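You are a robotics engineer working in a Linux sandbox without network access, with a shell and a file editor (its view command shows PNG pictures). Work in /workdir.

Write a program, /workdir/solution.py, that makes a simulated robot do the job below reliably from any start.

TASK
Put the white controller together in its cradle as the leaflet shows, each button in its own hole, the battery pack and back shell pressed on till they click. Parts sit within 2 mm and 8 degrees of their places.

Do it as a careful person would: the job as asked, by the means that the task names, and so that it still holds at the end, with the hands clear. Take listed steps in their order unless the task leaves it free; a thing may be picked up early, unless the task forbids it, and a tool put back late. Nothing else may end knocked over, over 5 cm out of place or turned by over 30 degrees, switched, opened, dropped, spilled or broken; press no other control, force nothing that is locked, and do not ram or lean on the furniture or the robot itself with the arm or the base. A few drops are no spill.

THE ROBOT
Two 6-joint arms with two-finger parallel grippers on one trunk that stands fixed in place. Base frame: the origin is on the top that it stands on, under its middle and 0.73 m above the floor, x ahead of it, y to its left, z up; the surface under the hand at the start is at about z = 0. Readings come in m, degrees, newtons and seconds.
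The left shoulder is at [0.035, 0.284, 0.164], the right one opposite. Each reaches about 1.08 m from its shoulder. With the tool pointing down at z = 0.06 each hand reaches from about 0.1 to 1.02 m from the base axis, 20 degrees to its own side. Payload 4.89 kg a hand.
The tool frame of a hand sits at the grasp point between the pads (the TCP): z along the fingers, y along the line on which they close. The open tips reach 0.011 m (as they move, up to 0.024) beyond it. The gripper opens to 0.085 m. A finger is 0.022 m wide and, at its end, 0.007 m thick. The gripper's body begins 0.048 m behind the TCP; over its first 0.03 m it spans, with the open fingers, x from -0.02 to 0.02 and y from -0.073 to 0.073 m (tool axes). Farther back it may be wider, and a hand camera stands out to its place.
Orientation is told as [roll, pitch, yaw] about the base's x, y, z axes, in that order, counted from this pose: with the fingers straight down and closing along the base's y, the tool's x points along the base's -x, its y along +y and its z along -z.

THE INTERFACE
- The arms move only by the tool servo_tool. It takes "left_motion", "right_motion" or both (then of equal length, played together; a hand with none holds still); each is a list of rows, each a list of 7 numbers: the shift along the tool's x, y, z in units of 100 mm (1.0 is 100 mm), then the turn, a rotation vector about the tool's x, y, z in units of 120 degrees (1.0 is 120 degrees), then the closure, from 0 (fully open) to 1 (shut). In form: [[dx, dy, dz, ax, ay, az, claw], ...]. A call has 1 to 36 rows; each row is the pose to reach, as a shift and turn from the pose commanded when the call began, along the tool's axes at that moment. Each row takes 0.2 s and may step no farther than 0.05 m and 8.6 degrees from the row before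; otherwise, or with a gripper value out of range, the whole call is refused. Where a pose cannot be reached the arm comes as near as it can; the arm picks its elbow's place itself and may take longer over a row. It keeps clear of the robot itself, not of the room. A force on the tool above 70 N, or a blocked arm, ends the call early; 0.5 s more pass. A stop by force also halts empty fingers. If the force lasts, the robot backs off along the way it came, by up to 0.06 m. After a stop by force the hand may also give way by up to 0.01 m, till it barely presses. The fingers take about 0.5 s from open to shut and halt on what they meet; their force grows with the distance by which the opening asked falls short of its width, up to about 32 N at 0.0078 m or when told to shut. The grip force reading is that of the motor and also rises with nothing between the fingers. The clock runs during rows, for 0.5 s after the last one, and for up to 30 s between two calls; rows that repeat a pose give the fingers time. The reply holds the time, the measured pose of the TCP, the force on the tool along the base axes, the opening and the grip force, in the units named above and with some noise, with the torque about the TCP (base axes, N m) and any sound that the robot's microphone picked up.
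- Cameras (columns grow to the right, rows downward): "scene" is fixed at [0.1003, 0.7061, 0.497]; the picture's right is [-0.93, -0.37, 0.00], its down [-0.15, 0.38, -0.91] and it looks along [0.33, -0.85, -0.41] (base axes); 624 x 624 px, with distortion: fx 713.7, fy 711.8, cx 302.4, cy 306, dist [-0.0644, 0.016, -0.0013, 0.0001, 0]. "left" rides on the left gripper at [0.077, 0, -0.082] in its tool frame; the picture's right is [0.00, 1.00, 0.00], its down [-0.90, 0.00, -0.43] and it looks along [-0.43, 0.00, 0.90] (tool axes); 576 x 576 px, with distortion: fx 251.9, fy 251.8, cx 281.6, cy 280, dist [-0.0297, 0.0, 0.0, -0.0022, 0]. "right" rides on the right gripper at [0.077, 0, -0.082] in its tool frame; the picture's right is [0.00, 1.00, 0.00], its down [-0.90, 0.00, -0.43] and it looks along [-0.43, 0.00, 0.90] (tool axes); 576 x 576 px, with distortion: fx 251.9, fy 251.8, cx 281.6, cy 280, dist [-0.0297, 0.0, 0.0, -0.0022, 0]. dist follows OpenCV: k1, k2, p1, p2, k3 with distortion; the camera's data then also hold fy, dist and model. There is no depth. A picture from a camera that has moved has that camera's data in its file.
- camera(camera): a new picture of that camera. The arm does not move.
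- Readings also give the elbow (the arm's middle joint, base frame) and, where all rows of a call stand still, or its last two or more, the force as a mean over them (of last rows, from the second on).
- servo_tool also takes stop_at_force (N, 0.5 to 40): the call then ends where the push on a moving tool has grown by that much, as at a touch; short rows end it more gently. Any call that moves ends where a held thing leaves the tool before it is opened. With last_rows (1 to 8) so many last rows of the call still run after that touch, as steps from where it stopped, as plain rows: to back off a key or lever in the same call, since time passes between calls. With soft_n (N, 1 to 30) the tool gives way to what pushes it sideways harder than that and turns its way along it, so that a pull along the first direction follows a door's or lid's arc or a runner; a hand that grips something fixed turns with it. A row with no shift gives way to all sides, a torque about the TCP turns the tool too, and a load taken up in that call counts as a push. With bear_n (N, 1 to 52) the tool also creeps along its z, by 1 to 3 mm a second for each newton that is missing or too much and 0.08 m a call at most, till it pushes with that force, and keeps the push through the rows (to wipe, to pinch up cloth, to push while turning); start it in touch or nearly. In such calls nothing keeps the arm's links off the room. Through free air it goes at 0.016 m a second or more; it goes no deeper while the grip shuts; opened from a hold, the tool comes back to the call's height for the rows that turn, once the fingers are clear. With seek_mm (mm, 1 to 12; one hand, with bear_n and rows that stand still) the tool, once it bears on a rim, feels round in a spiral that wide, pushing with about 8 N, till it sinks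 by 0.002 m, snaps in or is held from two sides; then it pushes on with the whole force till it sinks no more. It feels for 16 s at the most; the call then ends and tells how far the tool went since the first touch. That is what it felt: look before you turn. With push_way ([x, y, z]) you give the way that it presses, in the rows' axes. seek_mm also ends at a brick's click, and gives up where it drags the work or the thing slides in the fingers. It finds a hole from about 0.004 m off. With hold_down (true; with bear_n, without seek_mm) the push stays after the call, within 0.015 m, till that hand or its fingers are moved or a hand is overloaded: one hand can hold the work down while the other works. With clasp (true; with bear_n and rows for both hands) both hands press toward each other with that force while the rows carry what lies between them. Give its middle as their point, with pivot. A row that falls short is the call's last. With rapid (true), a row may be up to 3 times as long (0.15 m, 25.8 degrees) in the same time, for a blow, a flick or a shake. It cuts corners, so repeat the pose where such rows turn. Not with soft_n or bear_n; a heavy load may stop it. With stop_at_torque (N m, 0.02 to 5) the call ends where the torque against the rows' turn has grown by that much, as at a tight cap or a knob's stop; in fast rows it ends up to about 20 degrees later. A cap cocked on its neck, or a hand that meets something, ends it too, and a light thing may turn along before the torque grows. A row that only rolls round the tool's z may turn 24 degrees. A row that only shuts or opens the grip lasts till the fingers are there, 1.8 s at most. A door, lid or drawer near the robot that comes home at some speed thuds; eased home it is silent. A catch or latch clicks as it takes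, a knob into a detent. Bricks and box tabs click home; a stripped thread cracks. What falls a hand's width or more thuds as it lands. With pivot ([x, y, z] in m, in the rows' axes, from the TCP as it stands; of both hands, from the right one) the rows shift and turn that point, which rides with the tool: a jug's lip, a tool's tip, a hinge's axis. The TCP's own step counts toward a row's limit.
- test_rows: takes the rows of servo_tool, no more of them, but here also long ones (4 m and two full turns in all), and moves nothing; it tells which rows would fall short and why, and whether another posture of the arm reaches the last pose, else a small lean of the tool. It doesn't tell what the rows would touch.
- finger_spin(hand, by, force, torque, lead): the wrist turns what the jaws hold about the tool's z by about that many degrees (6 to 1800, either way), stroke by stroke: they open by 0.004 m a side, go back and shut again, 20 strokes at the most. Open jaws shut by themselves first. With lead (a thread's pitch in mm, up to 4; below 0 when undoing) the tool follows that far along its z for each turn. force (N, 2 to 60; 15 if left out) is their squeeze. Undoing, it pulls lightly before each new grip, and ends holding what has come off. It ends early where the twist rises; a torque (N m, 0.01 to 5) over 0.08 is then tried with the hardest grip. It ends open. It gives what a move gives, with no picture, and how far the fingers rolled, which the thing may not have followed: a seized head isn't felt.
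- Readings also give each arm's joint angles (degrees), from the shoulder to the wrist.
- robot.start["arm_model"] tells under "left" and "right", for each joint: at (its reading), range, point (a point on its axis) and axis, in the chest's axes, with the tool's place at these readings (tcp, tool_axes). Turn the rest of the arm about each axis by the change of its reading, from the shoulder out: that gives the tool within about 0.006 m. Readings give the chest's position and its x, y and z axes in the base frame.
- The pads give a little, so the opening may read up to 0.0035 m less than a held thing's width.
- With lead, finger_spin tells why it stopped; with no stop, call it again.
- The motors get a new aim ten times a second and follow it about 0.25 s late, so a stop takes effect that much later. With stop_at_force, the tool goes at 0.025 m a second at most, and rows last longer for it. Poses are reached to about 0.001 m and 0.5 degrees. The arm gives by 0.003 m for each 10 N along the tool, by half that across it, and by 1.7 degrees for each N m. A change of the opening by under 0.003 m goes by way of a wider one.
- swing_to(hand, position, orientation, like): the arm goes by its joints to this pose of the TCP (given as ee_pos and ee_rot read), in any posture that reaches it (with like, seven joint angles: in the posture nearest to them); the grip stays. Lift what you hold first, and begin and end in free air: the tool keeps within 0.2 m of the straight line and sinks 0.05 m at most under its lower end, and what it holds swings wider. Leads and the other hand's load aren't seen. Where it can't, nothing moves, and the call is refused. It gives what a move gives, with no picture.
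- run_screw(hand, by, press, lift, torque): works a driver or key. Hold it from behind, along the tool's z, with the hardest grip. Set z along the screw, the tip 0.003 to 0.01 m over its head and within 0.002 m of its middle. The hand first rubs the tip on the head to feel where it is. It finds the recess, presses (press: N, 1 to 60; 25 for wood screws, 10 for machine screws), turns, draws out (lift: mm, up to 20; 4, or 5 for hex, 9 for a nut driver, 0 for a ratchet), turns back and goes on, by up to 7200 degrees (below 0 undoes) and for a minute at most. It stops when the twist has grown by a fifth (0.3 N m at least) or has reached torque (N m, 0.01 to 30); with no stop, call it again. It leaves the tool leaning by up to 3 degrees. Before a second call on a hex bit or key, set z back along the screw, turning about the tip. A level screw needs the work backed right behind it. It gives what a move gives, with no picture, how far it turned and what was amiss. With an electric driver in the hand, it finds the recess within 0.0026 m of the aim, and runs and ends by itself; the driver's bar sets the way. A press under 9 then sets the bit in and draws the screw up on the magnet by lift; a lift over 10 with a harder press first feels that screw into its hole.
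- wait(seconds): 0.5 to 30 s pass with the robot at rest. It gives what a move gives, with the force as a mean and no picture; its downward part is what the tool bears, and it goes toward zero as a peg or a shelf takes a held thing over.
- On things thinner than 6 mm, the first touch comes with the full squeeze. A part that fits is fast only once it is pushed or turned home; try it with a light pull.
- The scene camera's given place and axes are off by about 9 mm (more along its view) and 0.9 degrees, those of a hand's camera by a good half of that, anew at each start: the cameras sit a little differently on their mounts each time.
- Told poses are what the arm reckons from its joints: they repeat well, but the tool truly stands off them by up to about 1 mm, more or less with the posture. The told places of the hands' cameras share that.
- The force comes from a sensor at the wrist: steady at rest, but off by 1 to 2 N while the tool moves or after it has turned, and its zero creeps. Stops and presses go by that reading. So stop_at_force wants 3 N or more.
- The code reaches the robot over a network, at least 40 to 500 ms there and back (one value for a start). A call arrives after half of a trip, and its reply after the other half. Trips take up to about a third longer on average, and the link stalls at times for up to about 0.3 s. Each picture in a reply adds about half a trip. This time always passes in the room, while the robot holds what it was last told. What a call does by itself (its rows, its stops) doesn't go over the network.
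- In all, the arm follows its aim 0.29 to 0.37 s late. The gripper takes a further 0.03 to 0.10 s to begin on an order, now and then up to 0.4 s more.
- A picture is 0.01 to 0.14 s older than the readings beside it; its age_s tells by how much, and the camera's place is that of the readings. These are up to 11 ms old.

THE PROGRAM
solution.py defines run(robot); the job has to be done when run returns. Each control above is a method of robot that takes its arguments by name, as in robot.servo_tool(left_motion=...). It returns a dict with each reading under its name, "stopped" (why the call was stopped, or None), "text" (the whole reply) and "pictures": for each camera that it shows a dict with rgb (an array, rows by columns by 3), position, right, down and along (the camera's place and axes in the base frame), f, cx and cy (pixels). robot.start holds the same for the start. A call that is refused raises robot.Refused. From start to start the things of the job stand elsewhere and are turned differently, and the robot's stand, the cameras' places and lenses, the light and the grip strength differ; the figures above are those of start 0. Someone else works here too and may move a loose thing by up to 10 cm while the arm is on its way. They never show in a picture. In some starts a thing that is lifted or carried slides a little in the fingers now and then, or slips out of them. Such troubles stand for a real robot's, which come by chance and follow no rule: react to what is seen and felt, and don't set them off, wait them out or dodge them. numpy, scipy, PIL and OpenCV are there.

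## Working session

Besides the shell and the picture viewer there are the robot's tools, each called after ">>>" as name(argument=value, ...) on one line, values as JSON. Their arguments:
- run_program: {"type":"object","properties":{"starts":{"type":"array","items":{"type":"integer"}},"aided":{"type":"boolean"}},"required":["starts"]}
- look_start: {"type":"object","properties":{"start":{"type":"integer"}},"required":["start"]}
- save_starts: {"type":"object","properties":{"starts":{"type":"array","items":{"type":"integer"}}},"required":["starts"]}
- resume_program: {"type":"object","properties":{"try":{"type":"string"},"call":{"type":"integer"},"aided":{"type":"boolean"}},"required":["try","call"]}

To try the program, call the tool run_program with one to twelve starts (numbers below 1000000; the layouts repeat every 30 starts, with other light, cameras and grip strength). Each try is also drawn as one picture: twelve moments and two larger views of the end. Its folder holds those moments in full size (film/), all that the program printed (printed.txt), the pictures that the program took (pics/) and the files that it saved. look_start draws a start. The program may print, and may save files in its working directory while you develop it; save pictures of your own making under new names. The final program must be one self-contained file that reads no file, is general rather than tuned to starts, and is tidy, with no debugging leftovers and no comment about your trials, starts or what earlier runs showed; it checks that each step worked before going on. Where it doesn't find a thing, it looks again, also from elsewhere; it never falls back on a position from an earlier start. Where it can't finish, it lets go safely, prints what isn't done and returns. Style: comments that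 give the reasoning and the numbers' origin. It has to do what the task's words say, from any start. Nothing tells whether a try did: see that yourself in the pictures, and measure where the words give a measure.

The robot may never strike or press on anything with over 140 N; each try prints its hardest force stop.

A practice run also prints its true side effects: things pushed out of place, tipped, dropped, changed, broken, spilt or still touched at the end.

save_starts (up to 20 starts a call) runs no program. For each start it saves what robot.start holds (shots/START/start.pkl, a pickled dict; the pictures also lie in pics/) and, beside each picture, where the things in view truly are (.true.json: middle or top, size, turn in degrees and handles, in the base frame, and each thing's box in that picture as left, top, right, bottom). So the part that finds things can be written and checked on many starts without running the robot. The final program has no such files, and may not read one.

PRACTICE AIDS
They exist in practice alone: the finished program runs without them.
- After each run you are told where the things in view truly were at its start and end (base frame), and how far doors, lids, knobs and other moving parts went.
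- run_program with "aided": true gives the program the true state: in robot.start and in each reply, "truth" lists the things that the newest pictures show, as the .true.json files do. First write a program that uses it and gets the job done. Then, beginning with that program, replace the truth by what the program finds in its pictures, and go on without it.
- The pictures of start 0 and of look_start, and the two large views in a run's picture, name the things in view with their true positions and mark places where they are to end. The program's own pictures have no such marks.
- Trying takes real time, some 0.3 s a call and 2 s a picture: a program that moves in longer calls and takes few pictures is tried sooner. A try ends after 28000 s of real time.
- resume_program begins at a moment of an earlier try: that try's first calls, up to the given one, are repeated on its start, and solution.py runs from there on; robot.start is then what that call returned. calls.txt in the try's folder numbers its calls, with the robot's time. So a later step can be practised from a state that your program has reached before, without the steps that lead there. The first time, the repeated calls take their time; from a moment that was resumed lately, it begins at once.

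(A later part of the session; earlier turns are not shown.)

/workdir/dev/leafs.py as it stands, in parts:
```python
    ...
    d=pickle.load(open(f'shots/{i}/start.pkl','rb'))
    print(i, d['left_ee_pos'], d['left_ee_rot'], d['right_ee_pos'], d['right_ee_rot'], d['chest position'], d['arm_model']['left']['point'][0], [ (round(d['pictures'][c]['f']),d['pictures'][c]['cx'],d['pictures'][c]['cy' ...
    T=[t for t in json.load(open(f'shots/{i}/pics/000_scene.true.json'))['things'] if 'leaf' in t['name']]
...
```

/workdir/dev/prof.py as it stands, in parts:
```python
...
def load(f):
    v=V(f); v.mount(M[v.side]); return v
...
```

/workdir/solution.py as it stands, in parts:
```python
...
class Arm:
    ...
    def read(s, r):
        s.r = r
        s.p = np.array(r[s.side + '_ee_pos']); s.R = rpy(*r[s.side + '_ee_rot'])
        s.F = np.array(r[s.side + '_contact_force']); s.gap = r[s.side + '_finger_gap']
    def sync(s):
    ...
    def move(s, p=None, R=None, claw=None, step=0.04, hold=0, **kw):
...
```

View /workdir/v/a.png

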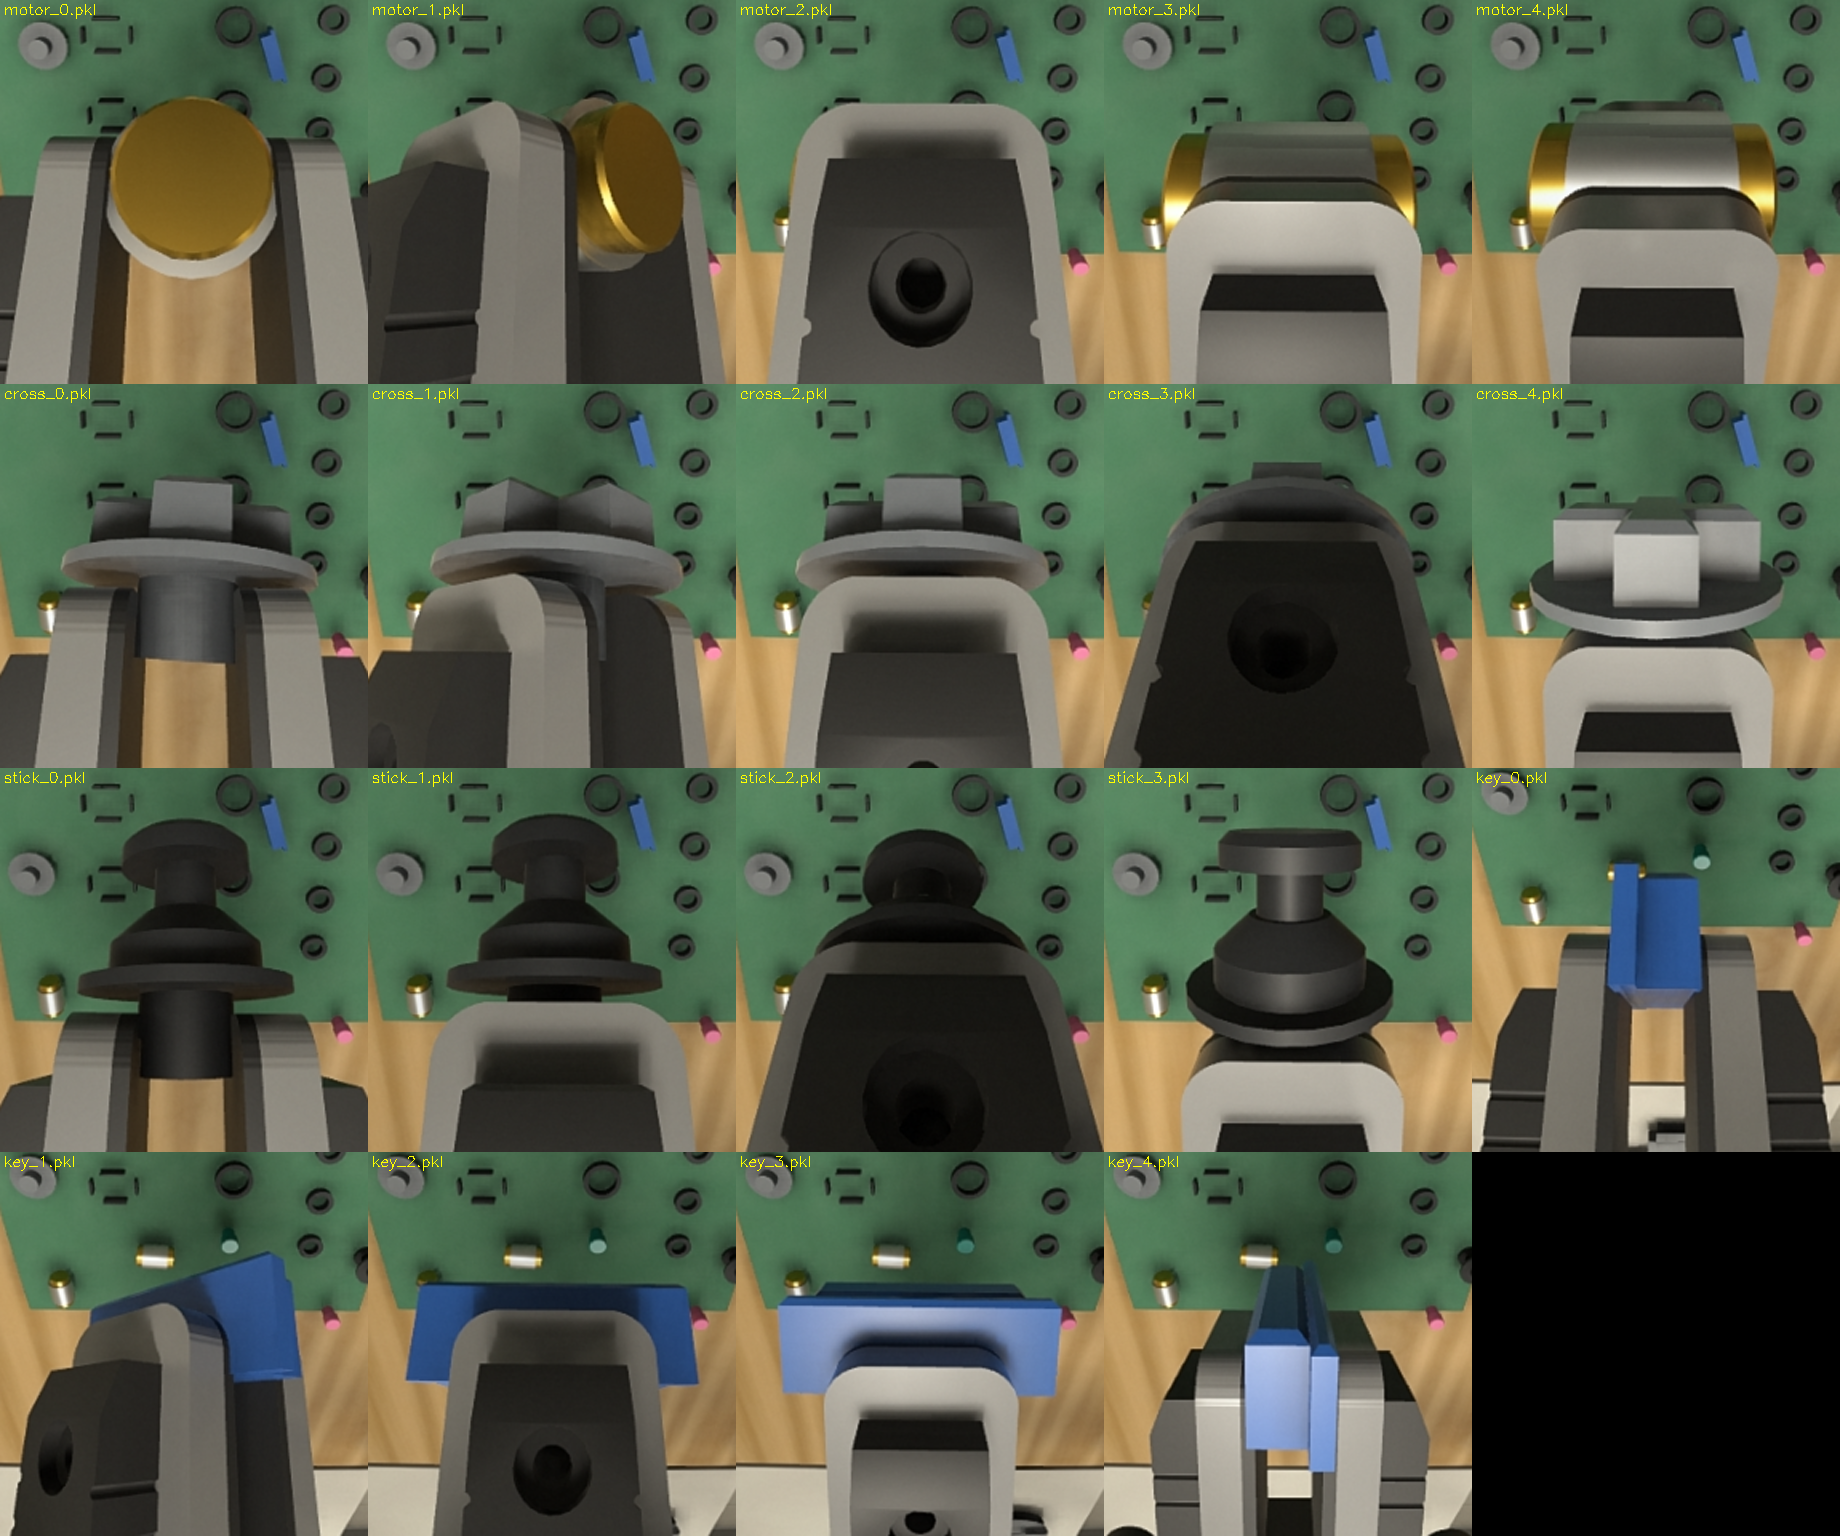

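View /workdir/v/b.png

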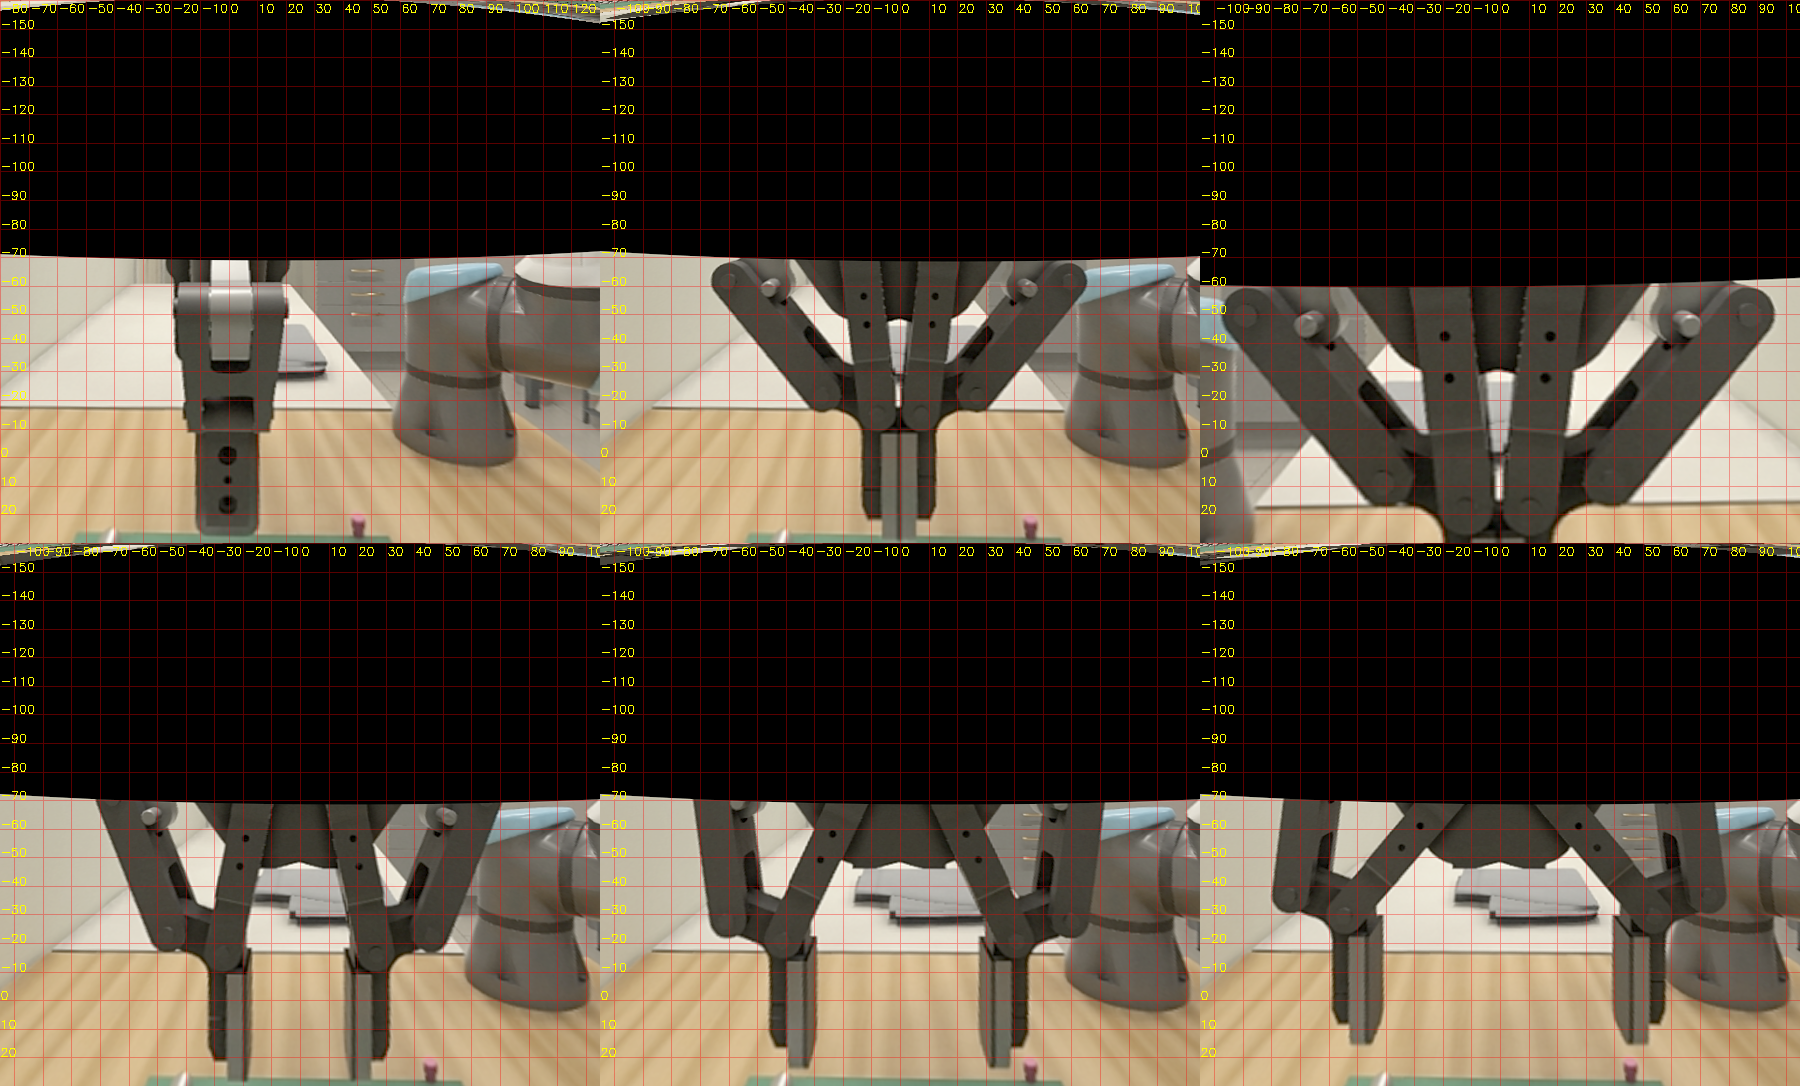

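```bash
mkdir -p /workdir/src; cd /workdir/src
cat > m0_head.py <<'E'
"""Puts the white controller together in its cradle, in the order of the leaflet.

1. The front shell is found, and both hand cameras are calibrated on it. Its frame
   is the work frame: x towards the shoulder keys, y to the left, z = 0 on the table.
2. The loose parts are spotted by colour. Just before it is fetched, each is
   measured by fitting its shape to close pictures.
3. A grip is chosen that fits both where the part lies and where it has to go. A
   part that lies the wrong way up is first stood on a free place of the work board.
4. Over its seat the held part is measured against the shell by both cameras, so
   that neither a slide in the fingers nor the arm's own error matters. It is
   lowered under a force stop, let go, pressed if it has to click, and looked at.

Lengths are in mm, angles in degrees, forces in N; a pose is a 4 x 4 matrix.
"""
from functools import cached_property, lru_cache
from itertools import product

import cv2
import numpy as np
from numpy.linalg import inv, norm
from scipy.optimize import least_squares
from scipy.spatial import ConvexHull
from scipy.spatial.transform import Rotation


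class Setback(Exception):
    """A step did not work; the message tells what was seen or felt."""


# ---------------------------------------------------------------------- geometry

def shift(x=0.0, y=0.0, z=0.0):
    T = np.eye(4)
    T[:3, 3] = x, y, z
    return T


def turn(axis, angle):
    T = np.eye(4)
    T[:3, :3] = Rotation.from_euler(axis, angle, degrees=True).as_matrix()
    return T


def twist(step, about=(0.0, 0.0, 0.0)):
    """The motion for a shift (step[:3]) and a rotation vector about a point."""
    T = np.eye(4)
    T[:3, :3] = cv2.Rodrigues(np.radians(step[3:]))[0]
    T[:3, 3] = about - T[:3, :3] @ about + step[:3]
    return T


def difference(A, B):
    """Shift and rotation vector that lead from pose B to pose A."""
    rotation = Rotation.from_matrix(A[:3, :3] @ B[:3, :3].T)
    return np.r_[A[:3, 3] - B[:3, 3], rotation.as_rotvec(degrees=True)]


def angle_between(A, B):
    """The angle between the orientations of poses, or of stacks of poses."""
    trace = (A[..., :3, :3] * B[..., :3, :3]).sum((-1, -2))
    return arccos((trace - 1) / 2)


def arccos(c):
    return np.degrees(np.arccos(np.clip(c, -1, 1)))


def unit(v):
    return v / np.maximum(norm(v, axis=-1, keepdims=True), 1e-9)


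def placed(T, points):
    """Points (n x 3) carried by a pose, or by each of a stack of poses."""
    return points @ T[..., :3, :3].swapaxes(-1, -2) + T[..., None, :3, 3]


def point_of(T, point):
    return T[..., :3, :3] @ np.asarray(point, float) + T[..., :3, 3]


def line(A, B, step, angle=8.0):
    """Poses from A (left out) to B, at most `step` and `angle` apart."""
    d = difference(B, A)
    n = max(1, int(np.ceil(max(norm(d[:3]) / step, norm(d[3:]) / angle))))
    return np.array([twist(d * k / n, A[:3, 3]) @ A for k in range(1, n + 1)])


def box(xs, ys, zs):
    return np.array(list(product(xs, ys, zs)), float)


def prism(outline, zs):
    return np.array([(x, y, z) for x, y in outline for z in zs], float)


def lathe(*profile, at=(0.0, 0.0), sides=28):
    """A turned piece from its (height, radius) pairs."""
    a = np.arange(sides) * 2 * np.pi / sides
    mean = 1 + (np.pi / sides) ** 2 / 3  # gives the polygon the circle's mean radius
    return np.vstack([np.c_[at[0] + mean * r * np.cos(a), at[1] + mean * r * np.sin(a), 0 * a + z]
                      for z, r in profile])


def both_sides(*pieces):
    return [piece * (1, side, 1) for piece in pieces for side in (1, -1)]


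class Solid:
    """A union of convex pieces, each given by its corners."""

    def __init__(self, *pieces):
        self.pieces = pieces
        self.hulls = [ConvexHull(piece) for piece in pieces]
        self.faces = [np.unique(hull.equations.round(5), axis=0) for hull in self.hulls]
        self.planes = np.vstack(self.faces)
        self.first = np.cumsum([0] + [len(f) for f in self.faces[:-1]])
        self.corners = np.vstack(pieces)
        self.middle = (self.corners.min(0) + self.corners.max(0)) / 2
        self.radius = norm(self.corners - self.middle, axis=1).max()

    def distance(self, points):
        """How far points are outside (below 0: inside); never too much."""
        height = points @ self.planes[:, :3].T + self.planes[:, 3]
        return np.maximum.reduceat(height, self.first, axis=-1).min(-1)

    def hides(self, eye, points, grow):
        """Whether the solid, grown by so much, cuts the sight line to each point."""
        a = points @ self.planes[:, :3].T + self.planes[:, 3] - grow
        b = eye @ self.planes[:, :3].T + self.planes[:, 3] - grow
        t = a / np.where(a == b, -1e-9, a - b)
        enter = np.maximum.reduceat(np.where(a > b, t, 0), self.first, axis=1)
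        leave = np.minimum.reduceat(np.where(a > b, 1, t), self.first, axis=1)
        return (np.maximum(enter, 0) < np.minimum(leave, 1)).any(1)

    def skin(self, spacing):
        """Points that cover the surface."""
        points = [self.corners]
        for piece, hull in zip(self.pieces, self.hulls):
            for triangle in piece[hull.simplices]:
                n = int(np.ceil(1.5 * norm(triangle - np.roll(triangle, 1, 0), axis=1).max() / spacing))
                i, j = np.triu_indices(n + 1)
                points.append(np.c_[i, j - i, n - j] @ triangle / n)
        points = np.vstack(points)
        keep = np.unique((points / spacing).round(), axis=0, return_index=True)[1]
        return points[keep]

    @cached_property
    def edges(self):
        """Samples of the outer edges: places, directions and both faces' normals."""
        spacing = np.clip(self.radius / 20, 1.0, 3.0)
        rows = []
        for piece, hull in zip(self.pieces, self.hulls):
            for face, k in product(range(len(hull.simplices)), range(3)):
                other = hull.neighbors[face, k]
                n1, n2 = hull.equations[[face, other], :3]
                if other > face and n1 @ n2 < 0.9999:
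                    a, b = piece[np.delete(hull.simplices[face], k)]
                    n = max(1, round(norm(b - a) / spacing))
                    rows += [(a + (b - a) * (i + 0.5) / n, unit(b - a), n1, n2) for i in range(n)]
        at, along, n1, n2 = np.array(rows).transpose(1, 0, 2)
        # Where two pieces join, one of an edge's faces is buried: that is no edge.
        free = np.ones(len(at), bool)
        for n, m in ((n1, n2), (n2, n1)):
            onto_face = unit(n * (n * m).sum(1, keepdims=True) - m)
            free &= self.distance(at + 0.1 * n + 0.05 * onto_face) > 0
        return at[free], along[free], n1[free], n2[free]
E
cat > m1_shapes.py <<'E'


# ------------------------------------------------------------------------ shapes
# Sizes of the kit, measured in calibrated close pictures. A part's own frame has
# its origin underneath it, and its axes are the work frame's when it is seated.

BOARD_TOP = 14.0
FLOOR = 32.5  # inside the front shell
RIM = 46.3
WALL = 2.1
HALF_OUTLINE = [(45.1, 70), (35.1, 78.1), (-57, 78.1), (-68.1, 70.1), (-72.1, 56),
                (-68.1, 42), (-59, 34.9), (-37, 31.9), (-29.1, 25.9)]
OUTLINE = np.array(HALF_OUTLINE + [(x, -y) for x, y in HALF_OUTLINE[::-1]])
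KEY_GAP = (33, 63)  # the far wall is open between these distances from the middle
# Step 2 of the leaflet tells which button goes where.
BUTTON_HOLES = {"pink": (-2, 46), "purple": (11, 33), "teal": (11, 59), "orange": (24, 46)}
STICK_HOLES = [(-12, 20), (-12, -20)]
CROSS_HOLE = (11, -46)


def chamfered(xs, ys, top, chamfer):
    """A box with a lead-in round its underside."""
    inward = np.array([chamfer, -chamfer])
    return np.vstack([box(xs, ys, (chamfer, top)), box(xs + inward, ys + inward, [0])])


def along_x(piece, height):
    return placed(shift(z=height) @ turn("y", 90), piece)


def wall_runs():
    """Start and end of each straight run of the shell's wall, anticlockwise."""
    far, (inner, outer) = OUTLINE[0, 0], KEY_GAP
    runs = list(zip(OUTLINE[:-1], OUTLINE[1:]))
    runs += [((far, a), (far, b)) for a, b in ((-70, -outer), (-inner, inner), (outer, 70))]
    return np.array(runs)


def inward(a, b):
    return unit(np.array([a[1] - b[1], b[0] - a[0]]))


def shell_slab(zs):
    """The controller's outline, filled: the body and the two handles."""
    body = HALF_OUTLINE[:2] + [(-29.1, 78.1)]
    handle = [(-37, 78.1)] + HALF_OUTLINE[2:8]
    neck = [(-29.1, 78.1), (-37, 78.1)] + HALF_OUTLINE[7:]
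    return [np.vstack(both_sides(prism(body, zs))), *both_sides(prism(handle, zs), prism(neck, zs))]


SHELL_WALLS = Solid(
    *[prism([a, b, a + WALL * inward(a, b), b + WALL * inward(a, b)], (30, RIM)) for a, b in wall_runs()],
    box((41.4, 43), (-12, 12), (FLOOR, 51.5)),  # tabs that guide the back shell
    box((-27, -25.4), (-5, 5), (FLOOR, 51.5)),
    *both_sides(box((-18, 4), (74.2, 76), (FLOOR, 51.5)),
                lathe((FLOOR, 3.5), (45, 3.5), at=(26, 16), sides=8),  # the board's posts and pins
                lathe((45, 1.8), (52, 1.8), at=(26, 16), sides=8),
                lathe((FLOOR, 3.2), (45, 3.2), at=(-16, 60), sides=8)))
SHELL_FLOOR = Solid(*shell_slab((30, FLOOR)))
SHELL_RIBS = Solid(
    *[lathe((FLOOR, 7.2), (36, 7.2), at=hole, sides=12) for hole in BUTTON_HOLES.values()],
    *both_sides(box((37.6, 39.6), (36, 60), (FLOOR, 38.4)),  # behind a shoulder key
                box((-55, -39), (44.5, 46.5), (FLOOR, 41)),  # round a motor
                box((-55, -39), (65.5, 67.5), (FLOOR, 41)),
                box((-33, -31), (51, 61), (FLOOR, 40.5)),
                box((-63, -61), (51, 61), (FLOOR, 40.5))))

BOARD = Solid(box((-115, 165), (-320, 320), (0, BOARD_TOP)))
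# What is fixed on the work board, all of it black: the cradle and the parts' holders.
HOLDERS = Solid(
    box((45.5, 53), (-20, 20), (BOARD_TOP, 37)),
    box((-37, -29.5), (-18, 18), (BOARD_TOP, 37)),
    *both_sides(box((-53, -30), (78.5, 86), (BOARD_TOP, 37))),
    *[lathe((BOARD_TOP, 9.3), (19, 9.3), at=(-60, y), sides=12) for y in (135, 172.5, 210, 247.5)],
    *[lathe((BOARD_TOP, 12.5), (19, 12.5), at=(0, y), sides=12) for y in (140, 195)],
    *[box((62, 98), (y - 13, y + 13), (BOARD_TOP, 19)) for y in (143, 198)],
    box((95, 139), (-58, 58), (BOARD_TOP, 23)))
# An A3 sheet that leans back on a stand; the origin is the middle of its lower edge.
LEAFLET = Solid(np.vstack([box((0, 193), (-210, 210), [0]), box([140], (-210, 210), [265])]))

BUTTON = Solid(lathe((0, 3.8), (1.1, 4.9), (9, 4.9)), lathe((9, 6.2), (18, 6.2)))
STICK = Solid(lathe((0, 7.2), (1.2, 8.3), (4.2, 8.3)), lathe((4.2, 3.75), (9.5, 3.75)),
              lathe((9.5, 4.5), (13.9, 9), (17.7, 9)), lathe((17.7, 12.5), (19.2, 12.5)),
              lathe((19.2, 5.25), (28.2, 5.25)))
CROSS = Solid(chamfered((-11.7, 11.7), (-4, 4), 7.3, 1.1), chamfered((-4, 4), (-11.7, 11.7), 7.3, 1.1),
              lathe((7.3, 14.5), (8.8, 14.5)), lathe((8.8, 5.75), (18, 5.75)))
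KEY = Solid(chamfered((-1.1, 1.1), (-17.5, 17.5), 12.8, 0.9), chamfered((1.1, 7.6), (-14.5, 14.5), 12.8, 1.2))
MOTOR = Solid(along_x(lathe((-9, 8.9), (9, 8.9)), 9), along_x(lathe((-13.5, 7.5), (13.5, 7.5)), 9))
CIRCUIT = Solid(box((-26, 26), (-66, 66), (0, 1.6)), box((13.2, 26.8), (-6.8, 6.8), (1.6, 10.6)))
BATTERY = Solid(chamfered((-15, 15), (-23, 23), 10, 1.0))
BACK = Solid(*shell_slab((0, 16)), box((-21.5, 18.5), (-27, 27), (16, 24)))


def tip_reach(gap):
    """How far the finger tips reach beyond the TCP: they swing on a 57 mm link."""
    return np.sqrt(57.0 ** 2 - (gap / 2 - 5.9) ** 2) - 32.7


class Gripper:
    """The hand's shape in the tool frame, at one opening."""

    def __init__(self, gap):
        y, tip = gap / 2, tip_reach(gap)
        pad = np.vstack([box((-11, 11), (y, y + 7), (tip - 37.5, tip - 2)), box((-9, 9), (y, y + 7), [tip])])
        back = box((-8, 8), (y + 7, y + 13), (tip - 40, tip - 6))
        links = np.vstack([box((-16, 16), (y, y + 31), [tip - 38]), box((-20, 20), (y, y + 34), [tip - 55]),
                           box((-20, 20), (8, 73), [-78]), box((-20, 20), [73], [-52])])
        palm = np.vstack([box((-20, 20), (-22, 22), [-48]), lathe((-72, 38), (-142, 38), sides=12)])
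        camera = [box((64, 103), (-15, 15), (-128, -75)), box((30, 64), (-15, 15), (-135, -115))]
        self.fingers = Solid(*both_sides(pad, back))
        self.body = Solid(*both_sides(links), palm, *camera)
        self.in_sight = Solid(*both_sides(pad, back, links), palm)

    @cached_property
    def finger_points(self):
        return self.fingers.skin(2.5)

    @cached_property
    def body_points(self):
        return self.body.skin(11.0)


@lru_cache(maxsize=None)
def gripper(gap):
    return Gripper(gap)
E
cat > m2_kin.py <<'E'


# -------------------------------------------------------------------------- arms

OPEN = 85
TOOL_DOWN = np.diag([-1.0, 1.0, -1.0, 1.0])
MIRROR = np.diag([1.0, -1.0, 1.0, 1.0])
# Link lengths, from the joints' points in robot.start["arm_model"].
SHOULDER_Z, UPPER_ARM, FOREARM, WRIST_SIDE, WRIST_OUT, WRIST_TO_TCP = 164, 425, 392, 134, 100, 242
# The joints' ranges less a margin. The fifth is also kept 25 degrees from where the
# wrist is singular, as the arm would swing round fast there.
JOINT_LOW = np.array([-165, -90, 8, -60, 25, -170])
JOINT_HIGH = np.array([165, 105, 160, 265, 155, 170])
# The hand camera on its mount, as given; each is calibrated from there.
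CAMERA_MOUNT = shift(77, 0, -82) @ turn("y", -25.5) @ turn("z", 90)


def chain(a, b, radius, count):
    """Balls (x, y, z, radius) that fill a link from a to b."""
    a, b = np.asarray(a, float)[..., None, :], np.asarray(b, float)[..., None, :]
    centres = a + (b - a) * np.linspace(0, 1, count)[:, None]
    return np.concatenate([centres, np.full_like(centres[..., :1], radius)], -1)


def ball_gap(A, B):
    """The least gap between two sets of balls, for each posture."""
    a, b = A[..., :3], B[..., :3]
    square = (a * a).sum(-1)[..., None] + (b * b).sum(-1)[..., None, :] - 2 * a @ b.swapaxes(-1, -2)
    return (np.sqrt(np.maximum(square, 0)) - A[..., 3:] - B[..., None, :, 3]).min((-1, -2))


# The trunk between the arms, in the base frame: foot, bracket and mast.
TRUNK = np.vstack([chain((0, 0, 0), (0, 0, 25), 52, 2), chain((-100, 0, 98), (62, 0, 98), 28, 7),
                   chain((0, 0, 60), (-115, 0, 550), 26, 18)])


class Arm:
    """One arm's readings and kinematics. All poses are in the work frame."""

    def __init__(self, side, start):
        self.side = side
        self.mirror = MIRROR if side == "left" else np.eye(4)  # the left arm mirrors the right
        x, y, _ = np.array(start["arm_model"][side]["point"][0]) * 1000
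        self.shoulder = np.array([x, -abs(y), SHOULDER_Z])
        self.frame = np.eye(4)  # the work frame in this arm's own reckoning
        self.mount = CAMERA_MOUNT
        self.opening = OPEN  # what the fingers were last told
        self.load = None  # the part in the hand
        self.other = None
        self.read(start)

    def read(self, reply):
        self.told = shift(*np.array(reply[self.side + "_ee_pos"]) * 1000)
        self.told[:3, :3] = Rotation.from_euler("xyz", reply[self.side + "_ee_rot"], degrees=True).as_matrix()
        self.told = self.told @ TOOL_DOWN
        self.gap = reply[self.side + "_finger_gap"] * 1000
        self.force = np.array(reply[self.side + "_contact_force"])

    @property
    def pose(self):
        return inv(self.frame) @ self.told

    @property
    def hand(self):
        return gripper(int(np.clip(round(self.gap), 0, OPEN)))

    def joints(self, poses):
        """Joint angles for tool poses, elbow up; NaN where there are none."""
        T = self.mirror @ self.frame @ poses
        x, z = T[..., :3, 0], T[..., :3, 2]
        wrist = T[..., :3, 3] - WRIST_TO_TCP * z - self.shoulder
        with np.errstate(invalid="ignore"):
            pan = np.arctan2(wrist[..., 1], wrist[..., 0]) - np.arcsin(WRIST_SIDE / norm(wrist[..., :2], axis=-1))
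            ahead = np.stack([np.cos(pan), np.sin(pan), 0 * pan], -1)
            aside = np.cross((0, 0, 1), ahead)
            out = unit(np.cross(z, aside))
            end = wrist - WRIST_OUT * out
            far, high = (end * ahead).sum(-1), end[..., 2]
            elbow = np.arccos((far ** 2 + high ** 2 - UPPER_ARM ** 2 - FOREARM ** 2) / (2 * UPPER_ARM * FOREARM))
            lift = np.arctan2(far, high) - np.arctan2(FOREARM * np.sin(elbow), UPPER_ARM + FOREARM * np.cos(elbow))
            bend = np.arctan2(out[..., 2], (out * ahead).sum(-1)) + lift + elbow
            swivel = np.arccos((z * aside).sum(-1))
            roll = np.arctan2((x * np.cross(out, z)).sum(-1), -(x * out).sum(-1))
        return np.degrees(np.stack([pan, lift, elbow, bend, swivel, roll], -1))

    def balls(self, poses):
        """Balls round the foot, the long links, and the wrist with the hand."""
        pan, lift, elbow = np.moveaxis(np.radians(self.joints(poses))[..., :3, None], -2, 0)
        T = self.mirror @ self.frame @ poses
        up = np.array([0.0, 0.0, 1.0])
        ahead = np.concatenate([np.cos(pan), np.sin(pan), 0 * pan], -1)
        aside = np.cross(up, ahead)
        a = self.shoulder + 0 * ahead
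        b = a + UPPER_ARM * (np.sin(lift) * ahead + np.cos(lift) * up)
        c = b + FOREARM * (np.sin(lift + elbow) * ahead + np.cos(lift + elbow) * up)
        wrist = point_of(T, (0, 0, -WRIST_TO_TCP))

        def on_tool(p, q, radius, count):
            return chain(point_of(T, p), point_of(T, q), radius, count)

        groups = ([chain(a * (1, 1, 0), a * (1, 1, 0.2), 78, 2), chain(a * (1, 1, 0.5), a, 64, 3)],
                  [chain(a, a + 145 * aside, 66, 5), chain(a + 138 * aside, b + 138 * aside, 54, 12),
                   chain(b + 145 * aside, b, 64, 4), chain(b + 7 * aside, c + 7 * aside, 46, 12)],
                  [chain(c - 10 * aside, c + WRIST_SIDE * aside, 46, 5), chain(c + WRIST_SIDE * aside, wrist, 47, 4)],
                  [on_tool((0, 0, -255), (0, 0, -85), 44, 6), on_tool((0, -52, -62), (0, 52, -62), 26, 4),
                   on_tool((0, -45, -12), (0, 45, -12), 26, 4), on_tool((55, 0, -120), (84, 0, -100), 28, 2)])
        back = inv(self.frame) @ self.mirror
        groups = [np.concatenate(group, -2) for group in groups]
        return [np.concatenate([placed(back, g[..., :3]), g[..., 3:]], -1) for g in groups]

    def gap_to_other(self, poses, other_pose):
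        return ball_gap(np.concatenate(self.balls(poses)[1:], -2), np.concatenate(self.other.balls(other_pose)))

    def sweep(self, start, goal):
        """Poses along the straight line, with the last joint turning evenly so that it stays in range."""
        roll = self.joints(np.array([start, goal]))[:, 5]
        axis = np.cross(start[:3, 2], goal[:3, 2])
        step = np.r_[goal[:3, 3] - start[:3, 3], unit(axis) * arccos(start[:3, 2] @ goal[:3, 2])]
        shares = np.linspace(0, 1, 13)
        poses = np.array([twist(step * s, start[:3, 3]) @ start for s in shares])
        spins = roll[0] + shares * (roll[1] - roll[0]) - self.joints(poses)[:, 5]
        if np.isnan(spins).any():
            return None
        return [T @ turn("z", spin) for T, spin in zip(poses[1:], spins[1:])]

    def rests(self):
        """Poses out of the other arm's way: beside the board, or high above it."""
        return [inv(self.frame) @ self.mirror @ shift(*self.shoulder[:2]) @ turn("z", pan)
                @ shift(far, WRIST_SIDE, high) @ self.mirror @ TOOL_DOWN
                for pan, far, high in ((0, 290, 200), (0, 330, 540), (35, 290, 640))]

    def effort(self, poses, start=None):
        """Roughly the seconds that it takes to get to each pose."""
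        start = self.pose if start is None else start
        roll = abs(self.joints(poses)[..., 5] - self.joints(start)[..., 5])
        return np.maximum(norm(poses[..., :3, 3] - start[..., :3, 3], axis=-1) / 200,
                          np.maximum(roll, angle_between(poses, start)) / 40)


def paced(poses, step, angle=8.0):
    """Rows at an even pace along a way through poses; the first pose is left out."""
    poses = np.array(poses)
    cost = np.maximum(norm(np.diff(poses[:, :3, 3], axis=0), axis=1) / step,
                      angle_between(poses[1:], poses[:-1]) / angle) + 1e-6
    total = np.r_[0, np.cumsum(cost)]
    rows = []
    for s in np.linspace(0, total[-1], int(np.ceil(total[-1])) + 1)[1:]:
        k = min(np.searchsorted(total, s), len(cost)) - 1
        share = (s - total[k]) / cost[k]
        rows.append(twist(difference(poses[k + 1], poses[k]) * share, poses[k, :3, 3]) @ poses[k])
    return np.array(rows)


# -------------------------------------------------------------------- free space

class Relief:
    """The height of what stands on the table, on a 0.5 mm grid."""

    CELL = 0.5
    LOW, HIGH = np.array([-330, -560]), np.array([450, 560])

    def __init__(self, bodies=(), under=None):
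        shape = ((self.HIGH - self.LOW) / self.CELL).astype(int)
        self.height = np.zeros(shape, np.float32) if under is None else under.height.copy()
        self.grown = {}
        for solid, T in bodies:
            for piece, faces in zip(solid.pieces, solid.faces):
                self._raise(placed(T, piece), faces @ inv(T))

    def _cells(self, points):
        cells = np.rint((points[..., :2] - self.LOW) / self.CELL).astype(np.int32)
        return np.clip(cells, 0, np.array(self.height.shape) - 1)

    def _raise(self, corners, faces):
        cells = self._cells(corners)
        low, high = cells.min(0), cells.max(0) + 1
        cover = np.zeros(high - low, np.uint8)
        cv2.fillConvexPoly(cover, cv2.convexHull((cells - low)[:, ::-1].astype(np.int32)), 1)
        x, y = (np.arange(low[k], high[k]) * self.CELL + self.LOW[k] for k in (0, 1))
        top = np.full(cover.shape, corners[:, 2].max())
        for a, b, c, d in faces[faces[:, 2] > 0.2]:
            top = np.minimum(top, -(a * x[:, None] + b * y + d) / c)
        patch = self.height[low[0]:high[0], low[1]:high[1]]
        np.maximum(patch, top * cover, out=patch)

    def under(self, points, margin=0.0):
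        """The greatest height within the margin of each point."""
        if margin not in self.grown:
            size = 2 * round(margin / self.CELL) + 1
            shape = cv2.MORPH_ELLIPSE if margin < 10 else cv2.MORPH_RECT
            self.grown[margin] = cv2.dilate(self.height, cv2.getStructuringElement(shape, (size, size)))
        cells = self._cells(points)
        return self.grown[margin][cells[..., 0], cells[..., 1]]

    def room(self, poses, points, margin):
        """For each pose, how far the points could sink before one meets something."""
        rooms = [np.zeros(0)]
        for k in range(0, len(poses), 200):
            at = placed(poses[k:k + 200], points)
            rooms.append((at[..., 2] - self.under(at, margin)).min(-1))
        return np.concatenate(rooms)


class Space:
    """Where the arms may go. The robot keeps clear of itself but not of the room."""

    CLEAR = 54.0  # no loose part reaches this high, wherever it may have been put
    WALLS = (400.0, 545.0)  # how far the bench's corner leaves room ahead and to the right

    def __init__(self):
        self.leaflet = None
        self.fixed = Relief()

    def furnish(self, leaflet):
        self.leaflet = leaflet
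        bodies = [(solid, np.eye(4)) for solid in (BOARD, HOLDERS, SHELL_FLOOR, SHELL_RIBS, SHELL_WALLS)]
        self.fixed = Relief(bodies + [(LEAFLET, leaflet)])

    def reachable(self, arm, poses, margin=12.0):
        """Whether the arm can take each pose with its links clear of the room and the trunk."""
        q = arm.joints(poses)
        good = ((q > JOINT_LOW) & (q < JOINT_HIGH)).all(-1)
        if good.any():
            foot, links, wrist, hand = arm.balls(poses[good])
            moving = np.concatenate([links, wrist, hand], 1)
            trunk = np.c_[placed(inv(arm.frame), TRUNK[:, :3]), TRUNK[:, 3]]
            upper = np.concatenate([links[:, 8:], wrist, hand[:, :4]], 1)  # the relief sees to the rest
            gaps = [ball_gap(hand, np.concatenate([foot, links], 1)), ball_gap(moving, trunk),
                    ball_gap(wrist, np.concatenate([foot, links[:, :17]], 1)),
                    (upper[..., 2] - upper[..., 3]).min(1) - self.CLEAR]
            if self.leaflet is not None:
                gaps += [(LEAFLET.distance(placed(inv(self.leaflet), upper[..., :3])) - upper[..., 3]).min(1),
                         self.WALLS[0] - (moving[..., 0] + moving[..., 3]).max(1),
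                         self.WALLS[1] + 20 + (moving[:, 24:, 1] - moving[:, 24:, 3]).min(1)]
            good[good] = np.min(gaps, 0) > margin
        return good

    def usable(self, arm, poses):
        """Reachable, if need be with the other arm out of the way."""
        good = self.reachable(arm, poses)
        if good.any():
            good[good] = np.max([arm.gap_to_other(poses[good], rest) for rest in arm.other.rests()], 0) > 14
        return good

    def aloft(self, poses, points, margin=6.0):
        """How far the points stay above all that is fixed and all that may lie about."""
        lowest = (poses[:, 2, :3] @ points.T).min(1) + poses[:, 2, 3]
        return np.minimum(self.fixed.room(poses, points, margin) - 3, lowest - self.CLEAR)

    def way(self, arm, start, goal, points, other_pose):
        """Poses through free air, as low and as direct as can be; None if none is found."""
        ends = np.array([start, goal])
        # An end that is a little tight itself must not rule out every way.
        need = min(0.0, self.aloft(ends, points).min()) - 0.5
        apart = min(14.0, arm.gap_to_other(ends[:1], other_pose)[0] - 1)
        if arm.gap_to_other(ends[1:], other_pose)[0] < apart:
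            return None
        for stops in self._detours(arm, start, goal):
            stops = [start, *stops, goal]
            legs = [arm.sweep(a, b) for a, b in zip(stops, stops[1:])]
            if any(leg is None for leg in legs):
                continue
            way = [start] + [T for leg in legs for T in leg]
            probe = paced(way, 12.0, 6.0)
            if (self.reachable(arm, probe, 4.0).all() and self.aloft(probe, points).min() >= need
                    and arm.gap_to_other(probe, other_pose).min() >= apart):
                return way
        return None

    @staticmethod
    def _detours(arm, start, goal):
        yield []
        for lift in (12, 30, 70, 140):
            top = min(start[2, 3], goal[2, 3]) + lift
            yield [shift(z=top - T[2, 3]) @ T for T in (start, goal) if T[2, 3] < top]
        # Otherwise the hand is turned, upright, at a place with more room.
        random = np.random.default_rng(0)
        rolls = arm.joints(np.array([start, goal]))[:, 5]
        for _ in range(25):
            share = random.uniform(0.2, 1.0)
            roomy = point_of(inv(arm.frame) @ arm.mirror, random.uniform((230, -220, 120), (360, 0, 300)))
            stops = np.array([shift(*(T[:3, 3] + share * (roomy - T[:3, 3]))) @ TOOL_DOWN for T in (start, goal)])
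            spins = rolls - arm.joints(stops)[:, 5]
            if not np.isnan(spins).any():
                yield [T @ turn("z", spin) for T, spin in zip(stops, spins)]
E
cat > m3_move.py <<'E'


# ------------------------------------------------------------------------ motion

def sight_poses():
    """Tool poses that have the origin in the clear part of the picture, and the way to the camera."""
    poses, outward = [], []
    # `off` is the sight line's angle from the tool's z: 25.5 is the picture's middle.
    for yaw, lean, off in product(range(0, 360, 15), (-45, -30, -15, 0, 12, 24, 36), (-2, 10, 22, 32)):
        T = turn("z", yaw) @ turn("y", -lean) @ TOOL_DOWN
        poses.append(T @ shift(*-CAMERA_MOUNT[:3, 3]))
        outward.append(-(T @ turn("y", -off))[:3, 2])
    return np.array(poses), np.array(outward)


SIGHT_POSES, SIGHT_LINES = sight_poses()


class Rig:
    """Moves the two arms and takes their pictures."""

    def __init__(self, robot):
        self.robot = robot
        self.space = Space()
        self.arms = left, right = Arm("left", robot.start), Arm("right", robot.start)
        left.other, right.other = right, left

    def run(self, arm, poses, opening=None, **options):
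        """Plays poses as rows; gives the last reply, which is the one that stopped, if any did."""
        if opening is not None:
            arm.opening = opening
        claw = float(np.clip(1 - arm.opening / OPEN, 0, 1))
        for k in range(0, len(poses), 36):
            origin = inv(arm.pose if k == 0 else poses[k - 1])
            steps = [difference(origin @ T, np.eye(4)) / (100, 100, 100, 120, 120, 120) for T in poses[k:k + 36]]
            reply = self.robot.servo_tool(**{arm.side + "_motion": [[*s.tolist(), claw] for s in steps]}, **options)
            for each in self.arms:
                each.read(reply)
            if reply["stopped"] or norm(arm.pose[:3, 3] - poses[k:k + 36][-1][:3, 3]) > 10:
                break
        return reply

    def fingers(self, arm, opening):
        return self.run(arm, [arm.pose], opening)

    def slide(self, arm, goal, step=20.0, opening=None, **options):
        """A short straight move. The repeated row lets the arm, 0.35 s late, come to rest."""
        return self.run(arm, [*line(arm.pose, goal, step), goal], opening, **options)

    def bulk(self, arm, opening=None):
        """Points on the hand and on what it holds, in the tool frame."""
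        hands = [arm.hand] if opening is None else [arm.hand, gripper(round(opening))]
        points = [p for hand in hands for p in (hand.body_points, hand.fingers.corners, hand.finger_points[::6])]
        if arm.load is not None:
            points.append(placed(arm.load.in_hand, arm.load.kind.skin))
        return np.vstack(points)

    def make_room(self, arm, poses):
        """Takes the other arm away if it is near any of these poses."""
        poses, other = np.array(poses), arm.other
        now = arm.gap_to_other(poses, other.pose).min()
        if now > 20:
            return
        rests = other.rests()
        gaps = [min(arm.gap_to_other(poses, rest).min(), 40) for rest in rests]
        for k in np.argsort(np.negative(gaps), kind="stable"):
            way = gaps[k] > now + 1 and self.space.way(other, other.pose, rests[k], self.bulk(other), arm.pose)
            if way:
                self.follow(other, way)
                return

    def follow(self, arm, way, opening=None):
        step = 45.0 if arm.load is None else 35.0
        reply = self.run(arm, [*paced(way, step), way[-1]], opening)
        miss = difference(way[-1], arm.pose)
        if reply["stopped"] or norm(miss[:3]) > 6 or norm(miss[3:]) > 3:
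            raise Setback(f"the {arm.side} arm ended {norm(miss[:3]):.0f} mm short ({reply['stopped']})")

    def travel(self, arm, goal, opening=None, then=()):
        """Through free air to a pose; the other arm also makes room for the poses that will follow."""
        points, other = self.bulk(arm, opening), arm.other
        self.make_room(arm, [goal, *then])
        way = self.space.way(arm, arm.pose, goal, points, other.pose)
        for rest in other.rests() if way is None else ():
            way = self.space.way(arm, arm.pose, goal, points, rest)
            aside = way and self.space.way(other, other.pose, rest, self.bulk(other), arm.pose)
            if aside:
                self.follow(other, aside)
                break
            way = None
        if way is None:
            raise Setback(f"no free way for the {arm.side} arm")
        self.follow(arm, way, opening)

    def viewpoints(self, arm, target, distance, slant, taken=(), screens=()):
        """Poses that show the target, best first, with their costs.

        The sight line should be `slant` from the vertical and well apart from those already taken.
        """
        fit = abs(arccos(SIGHT_LINES[:, 2]) - slant) / 12
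        for outward in taken:
            fit = fit + np.maximum(0, 55 - arccos(SIGHT_LINES @ outward)) / 7
        poses, costs = [], []
        for factor in (1.0, 1.25, 1.6, 2.1):
            T = SIGHT_POSES.copy()
            T[:, :3, 3] += target + SIGHT_LINES * distance * factor
            poses.append(T)
            costs.append(fit + 5 * np.log(factor) + 0.5 * np.nan_to_num(arm.effort(T), nan=99.0))
        poses, costs = np.concatenate(poses), np.concatenate(costs)
        points = self.bulk(arm, OPEN)
        for batch in np.array_split(np.argsort(costs), 12):
            batch = batch[self.space.aloft(poses[batch], points, 10.0) > 1]
            batch = batch[self.space.usable(arm, poses[batch])]
            for solid, T in screens:
                eyes = placed(inv(T), point_of(poses[batch], CAMERA_MOUNT[:3, 3]))
                batch = batch[~solid.hides(point_of(inv(T), target), eyes, 0.0)] if len(batch) else batch
            if len(batch):
                return poses[batch], costs[batch]
        return poses[:0], costs[:0]
E
cat > x_collect.py <<'E'


import pickle, time
def run(robot):
    rig = Rig(robot)
    truth = {}
    log = []
    def snap(arm, tag):
        r = robot.camera(camera=arm.side)
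        p = r['pictures'][arm.side]
        p = dict(p); p['rgb'] = cv2.imencode('.png', p['rgb'])[1]
        log.append(dict(tag=tag, side=arm.side, pic=p, told=arm.told, gap=arm.gap, other=arm.other.told, ogap=arm.other.gap, truth=r.get('truth')))
        for t in r.get('truth') or []:
            L = truth.setdefault(t['name'], [])
            if not any(norm(np.subtract(t['centre'], u['centre'])) < .01 for u in L): L.append(t)
    try:
        for arm in rig.arms:
            rig.slide(arm, shift(z=max(0, 340 - arm.pose[2, 3])) @ arm.pose, 40)
            rig.travel(arm, arm.mirror @ shift(300, -210, 340) @ arm.mirror @ turn('y', 10) @ TOOL_DOWN)
            rig.slide(arm, shift(z=-70) @ arm.pose, 40)
        for arm in rig.arms: snap(arm, 'first')
        c = np.array(truth['front shell'][0]['centre']) * 1000
        for arm in rig.arms: arm.frame = shift(c[0] + 13.5, c[1])
        F = inv(arm.frame)
        l = truth['controller leaflet'][0]
        rig.space.furnish(F @ shift(l['centre'][0] * 1000, l['centre'][1] * 1000) @ turn('z', l['yaw'] + 90) @ shift(-96.5))
        def look(arm, target, dist, slant, taken, tag):
            t = time.time()
            P, C = rig.viewpoints(arm, np.array(target, float), dist, slant, taken, [(LEAFLET, rig.space.leaflet)] + ([(SHELL_WALLS, np.eye(4)), (SHELL_FLOOR, np.eye(4))] if dist < 130 else []))
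            t1 = time.time() - t
            for T in P[:3]:
                try:
                    rig.travel(arm, T)
                except Setback as e:
                    print('  !!', e); continue
                taken.append(unit(point_of(T, CAMERA_MOUNT[:3, 3]) - target))
                snap(arm, tag)
                print(tag, arm.side, 'cost %.1f' % C[0], 'plan %.1f all %.1f' % (t1, time.time() - t), 'dist %.0f' % norm(point_of(T, CAMERA_MOUNT[:3, 3]) - target), difference(arm.pose, T).round(2))
                return
            print('no view', tag)
        for arm in rig.arms:
            s = 1 if arm.side == 'left' else -1
            for tg in [(-90, 130), (-40, 300), (120, 300), (130, 110)]:
                look(arm, (tg[0], tg[1] * s, 10), 250, 12, [], 'survey')
            taken = []
            for slant in (10, 45, 45, 45):
                look(arm, (-10, 0, 40), 135, slant, taken, 'calib')
        items = [(n, i, t) for n, L in truth.items() for i, t in enumerate(L) if n not in ('front shell', 'controller leaflet', 'green work board')]
        items.sort(key=lambda a: a[2]['centre'][1])
        for n, i, t in items:
            target = point_of(F, np.array(t['centre']) * 1000)
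            dist = {'back shell': 170, 'circuit board': 140, 'battery pack': 110}.get(n, 100)
            taken = []
            for slant in (45, 45, 20):
                costs = [np.r_[rig.viewpoints(a, target, dist, slant, taken)[1], 99][0] + (0 if (target[1] > 0) == (a.side == 'left') else 1.5) for a in rig.arms]
                look(rig.arms[int(np.argmin(costs))], target, dist, slant, taken, '%s#%d' % (n, i))
    finally:
        pickle.dump(dict(log=log, truth=truth, start={k: v for k, v in robot.start.items() if k != 'pictures'}), open('data.pkl', 'wb'))
        print('\n' * 3000)
E
cat m0_head.py m1_shapes.py m2_kin.py m3_move.py x_collect.py > ../solution.py
cat > ../dev/fake.py <<'E'
# kinematics-only stand-in for the robot, to catch errors before a real try
import sys,pickle,json,glob,time
sys.path.insert(0,'/workdir')
import numpy as np
from solution import *
import solution
np.set_printoptions(suppress=True,linewidth=200,precision=2)
class Fake:
    class Refused(Exception): pass
    def __init__(s,n):
        s.start=pickle.load(open(f'/workdir/shots/{n}/start.pkl','rb')); s.r=dict(s.start); s.t=0
        s.truth=[t for f in glob.glob(f'/workdir/shots/{n}/pics/*.true.json') for t in json.load(open(f))['things']]
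        s.T={k:Arm(k,s.start).told for k in ('left','right')}
    def servo_tool(s,**k):
        for sd in s.T:
            rows=k.get(sd+'_motion')
            if rows:
                assert len(rows)<=36
                P=[np.eye(4)]+[twist(np.array(r[:6])*(100,100,100,120,120,120)) for r in rows]
                for a,b in zip(P,P[1:]): d=difference(a,b); assert norm(d[:3])<=50 and norm(d[3:])<=8.6,d
                s.T[sd]=T=s.T[sd]@P[-1]; s.t+=.2*len(rows)+.5
                s.r[sd+'_ee_pos']=T[:3,3]/1000; s.r[sd+'_ee_rot']=Rotation.from_matrix((T@TOOL_DOWN)[:3,:3]).as_euler('xyz',degrees=True); s.r[sd+'_finger_gap']=.085*(1-rows[-1][6])
        return dict(s.r)
    def camera(s,camera): return dict(pictures={camera:s.start['pictures'][camera]},truth=s.truth)
if __name__=='__main__':
    for n in sys.argv[1:]:
        f=Fake(n)
        for sd in f.T: print(Arm(sd,f.start).joints(f.T[sd]),f.start[sd+'_joint angles'])
        solution.run(f); print('sim',f.t)
E
cd /tmp && python /workdir/dev/fake.py 0 | grep .
```

```text
[10.56  0.92 86.52 87.43 90.   10.66] [10.6, 1.0, 0.0, 86.5, 87.5, 90.0, 10.6]
[-11.12  -0.47  88.25  87.8   90.1  -11.02] [-11.1, -0.5, 0.0, 88.3, 87.8, 90.1, -11.0]Traceback (most recent call last):
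  File "/workdir/dev/fake.py", line 29, in <module>
    solution.run(f); print('sim',f.t)
    ~~~~~~~~~~~~^^^
  File "/workdir/solution.py", line 717, in run
    c = np.array(truth['front shell'][0]['centre']) * 1000
                 ~~~~~^^^^^^^^^^^^^^^
KeyError: 'front shell'
```

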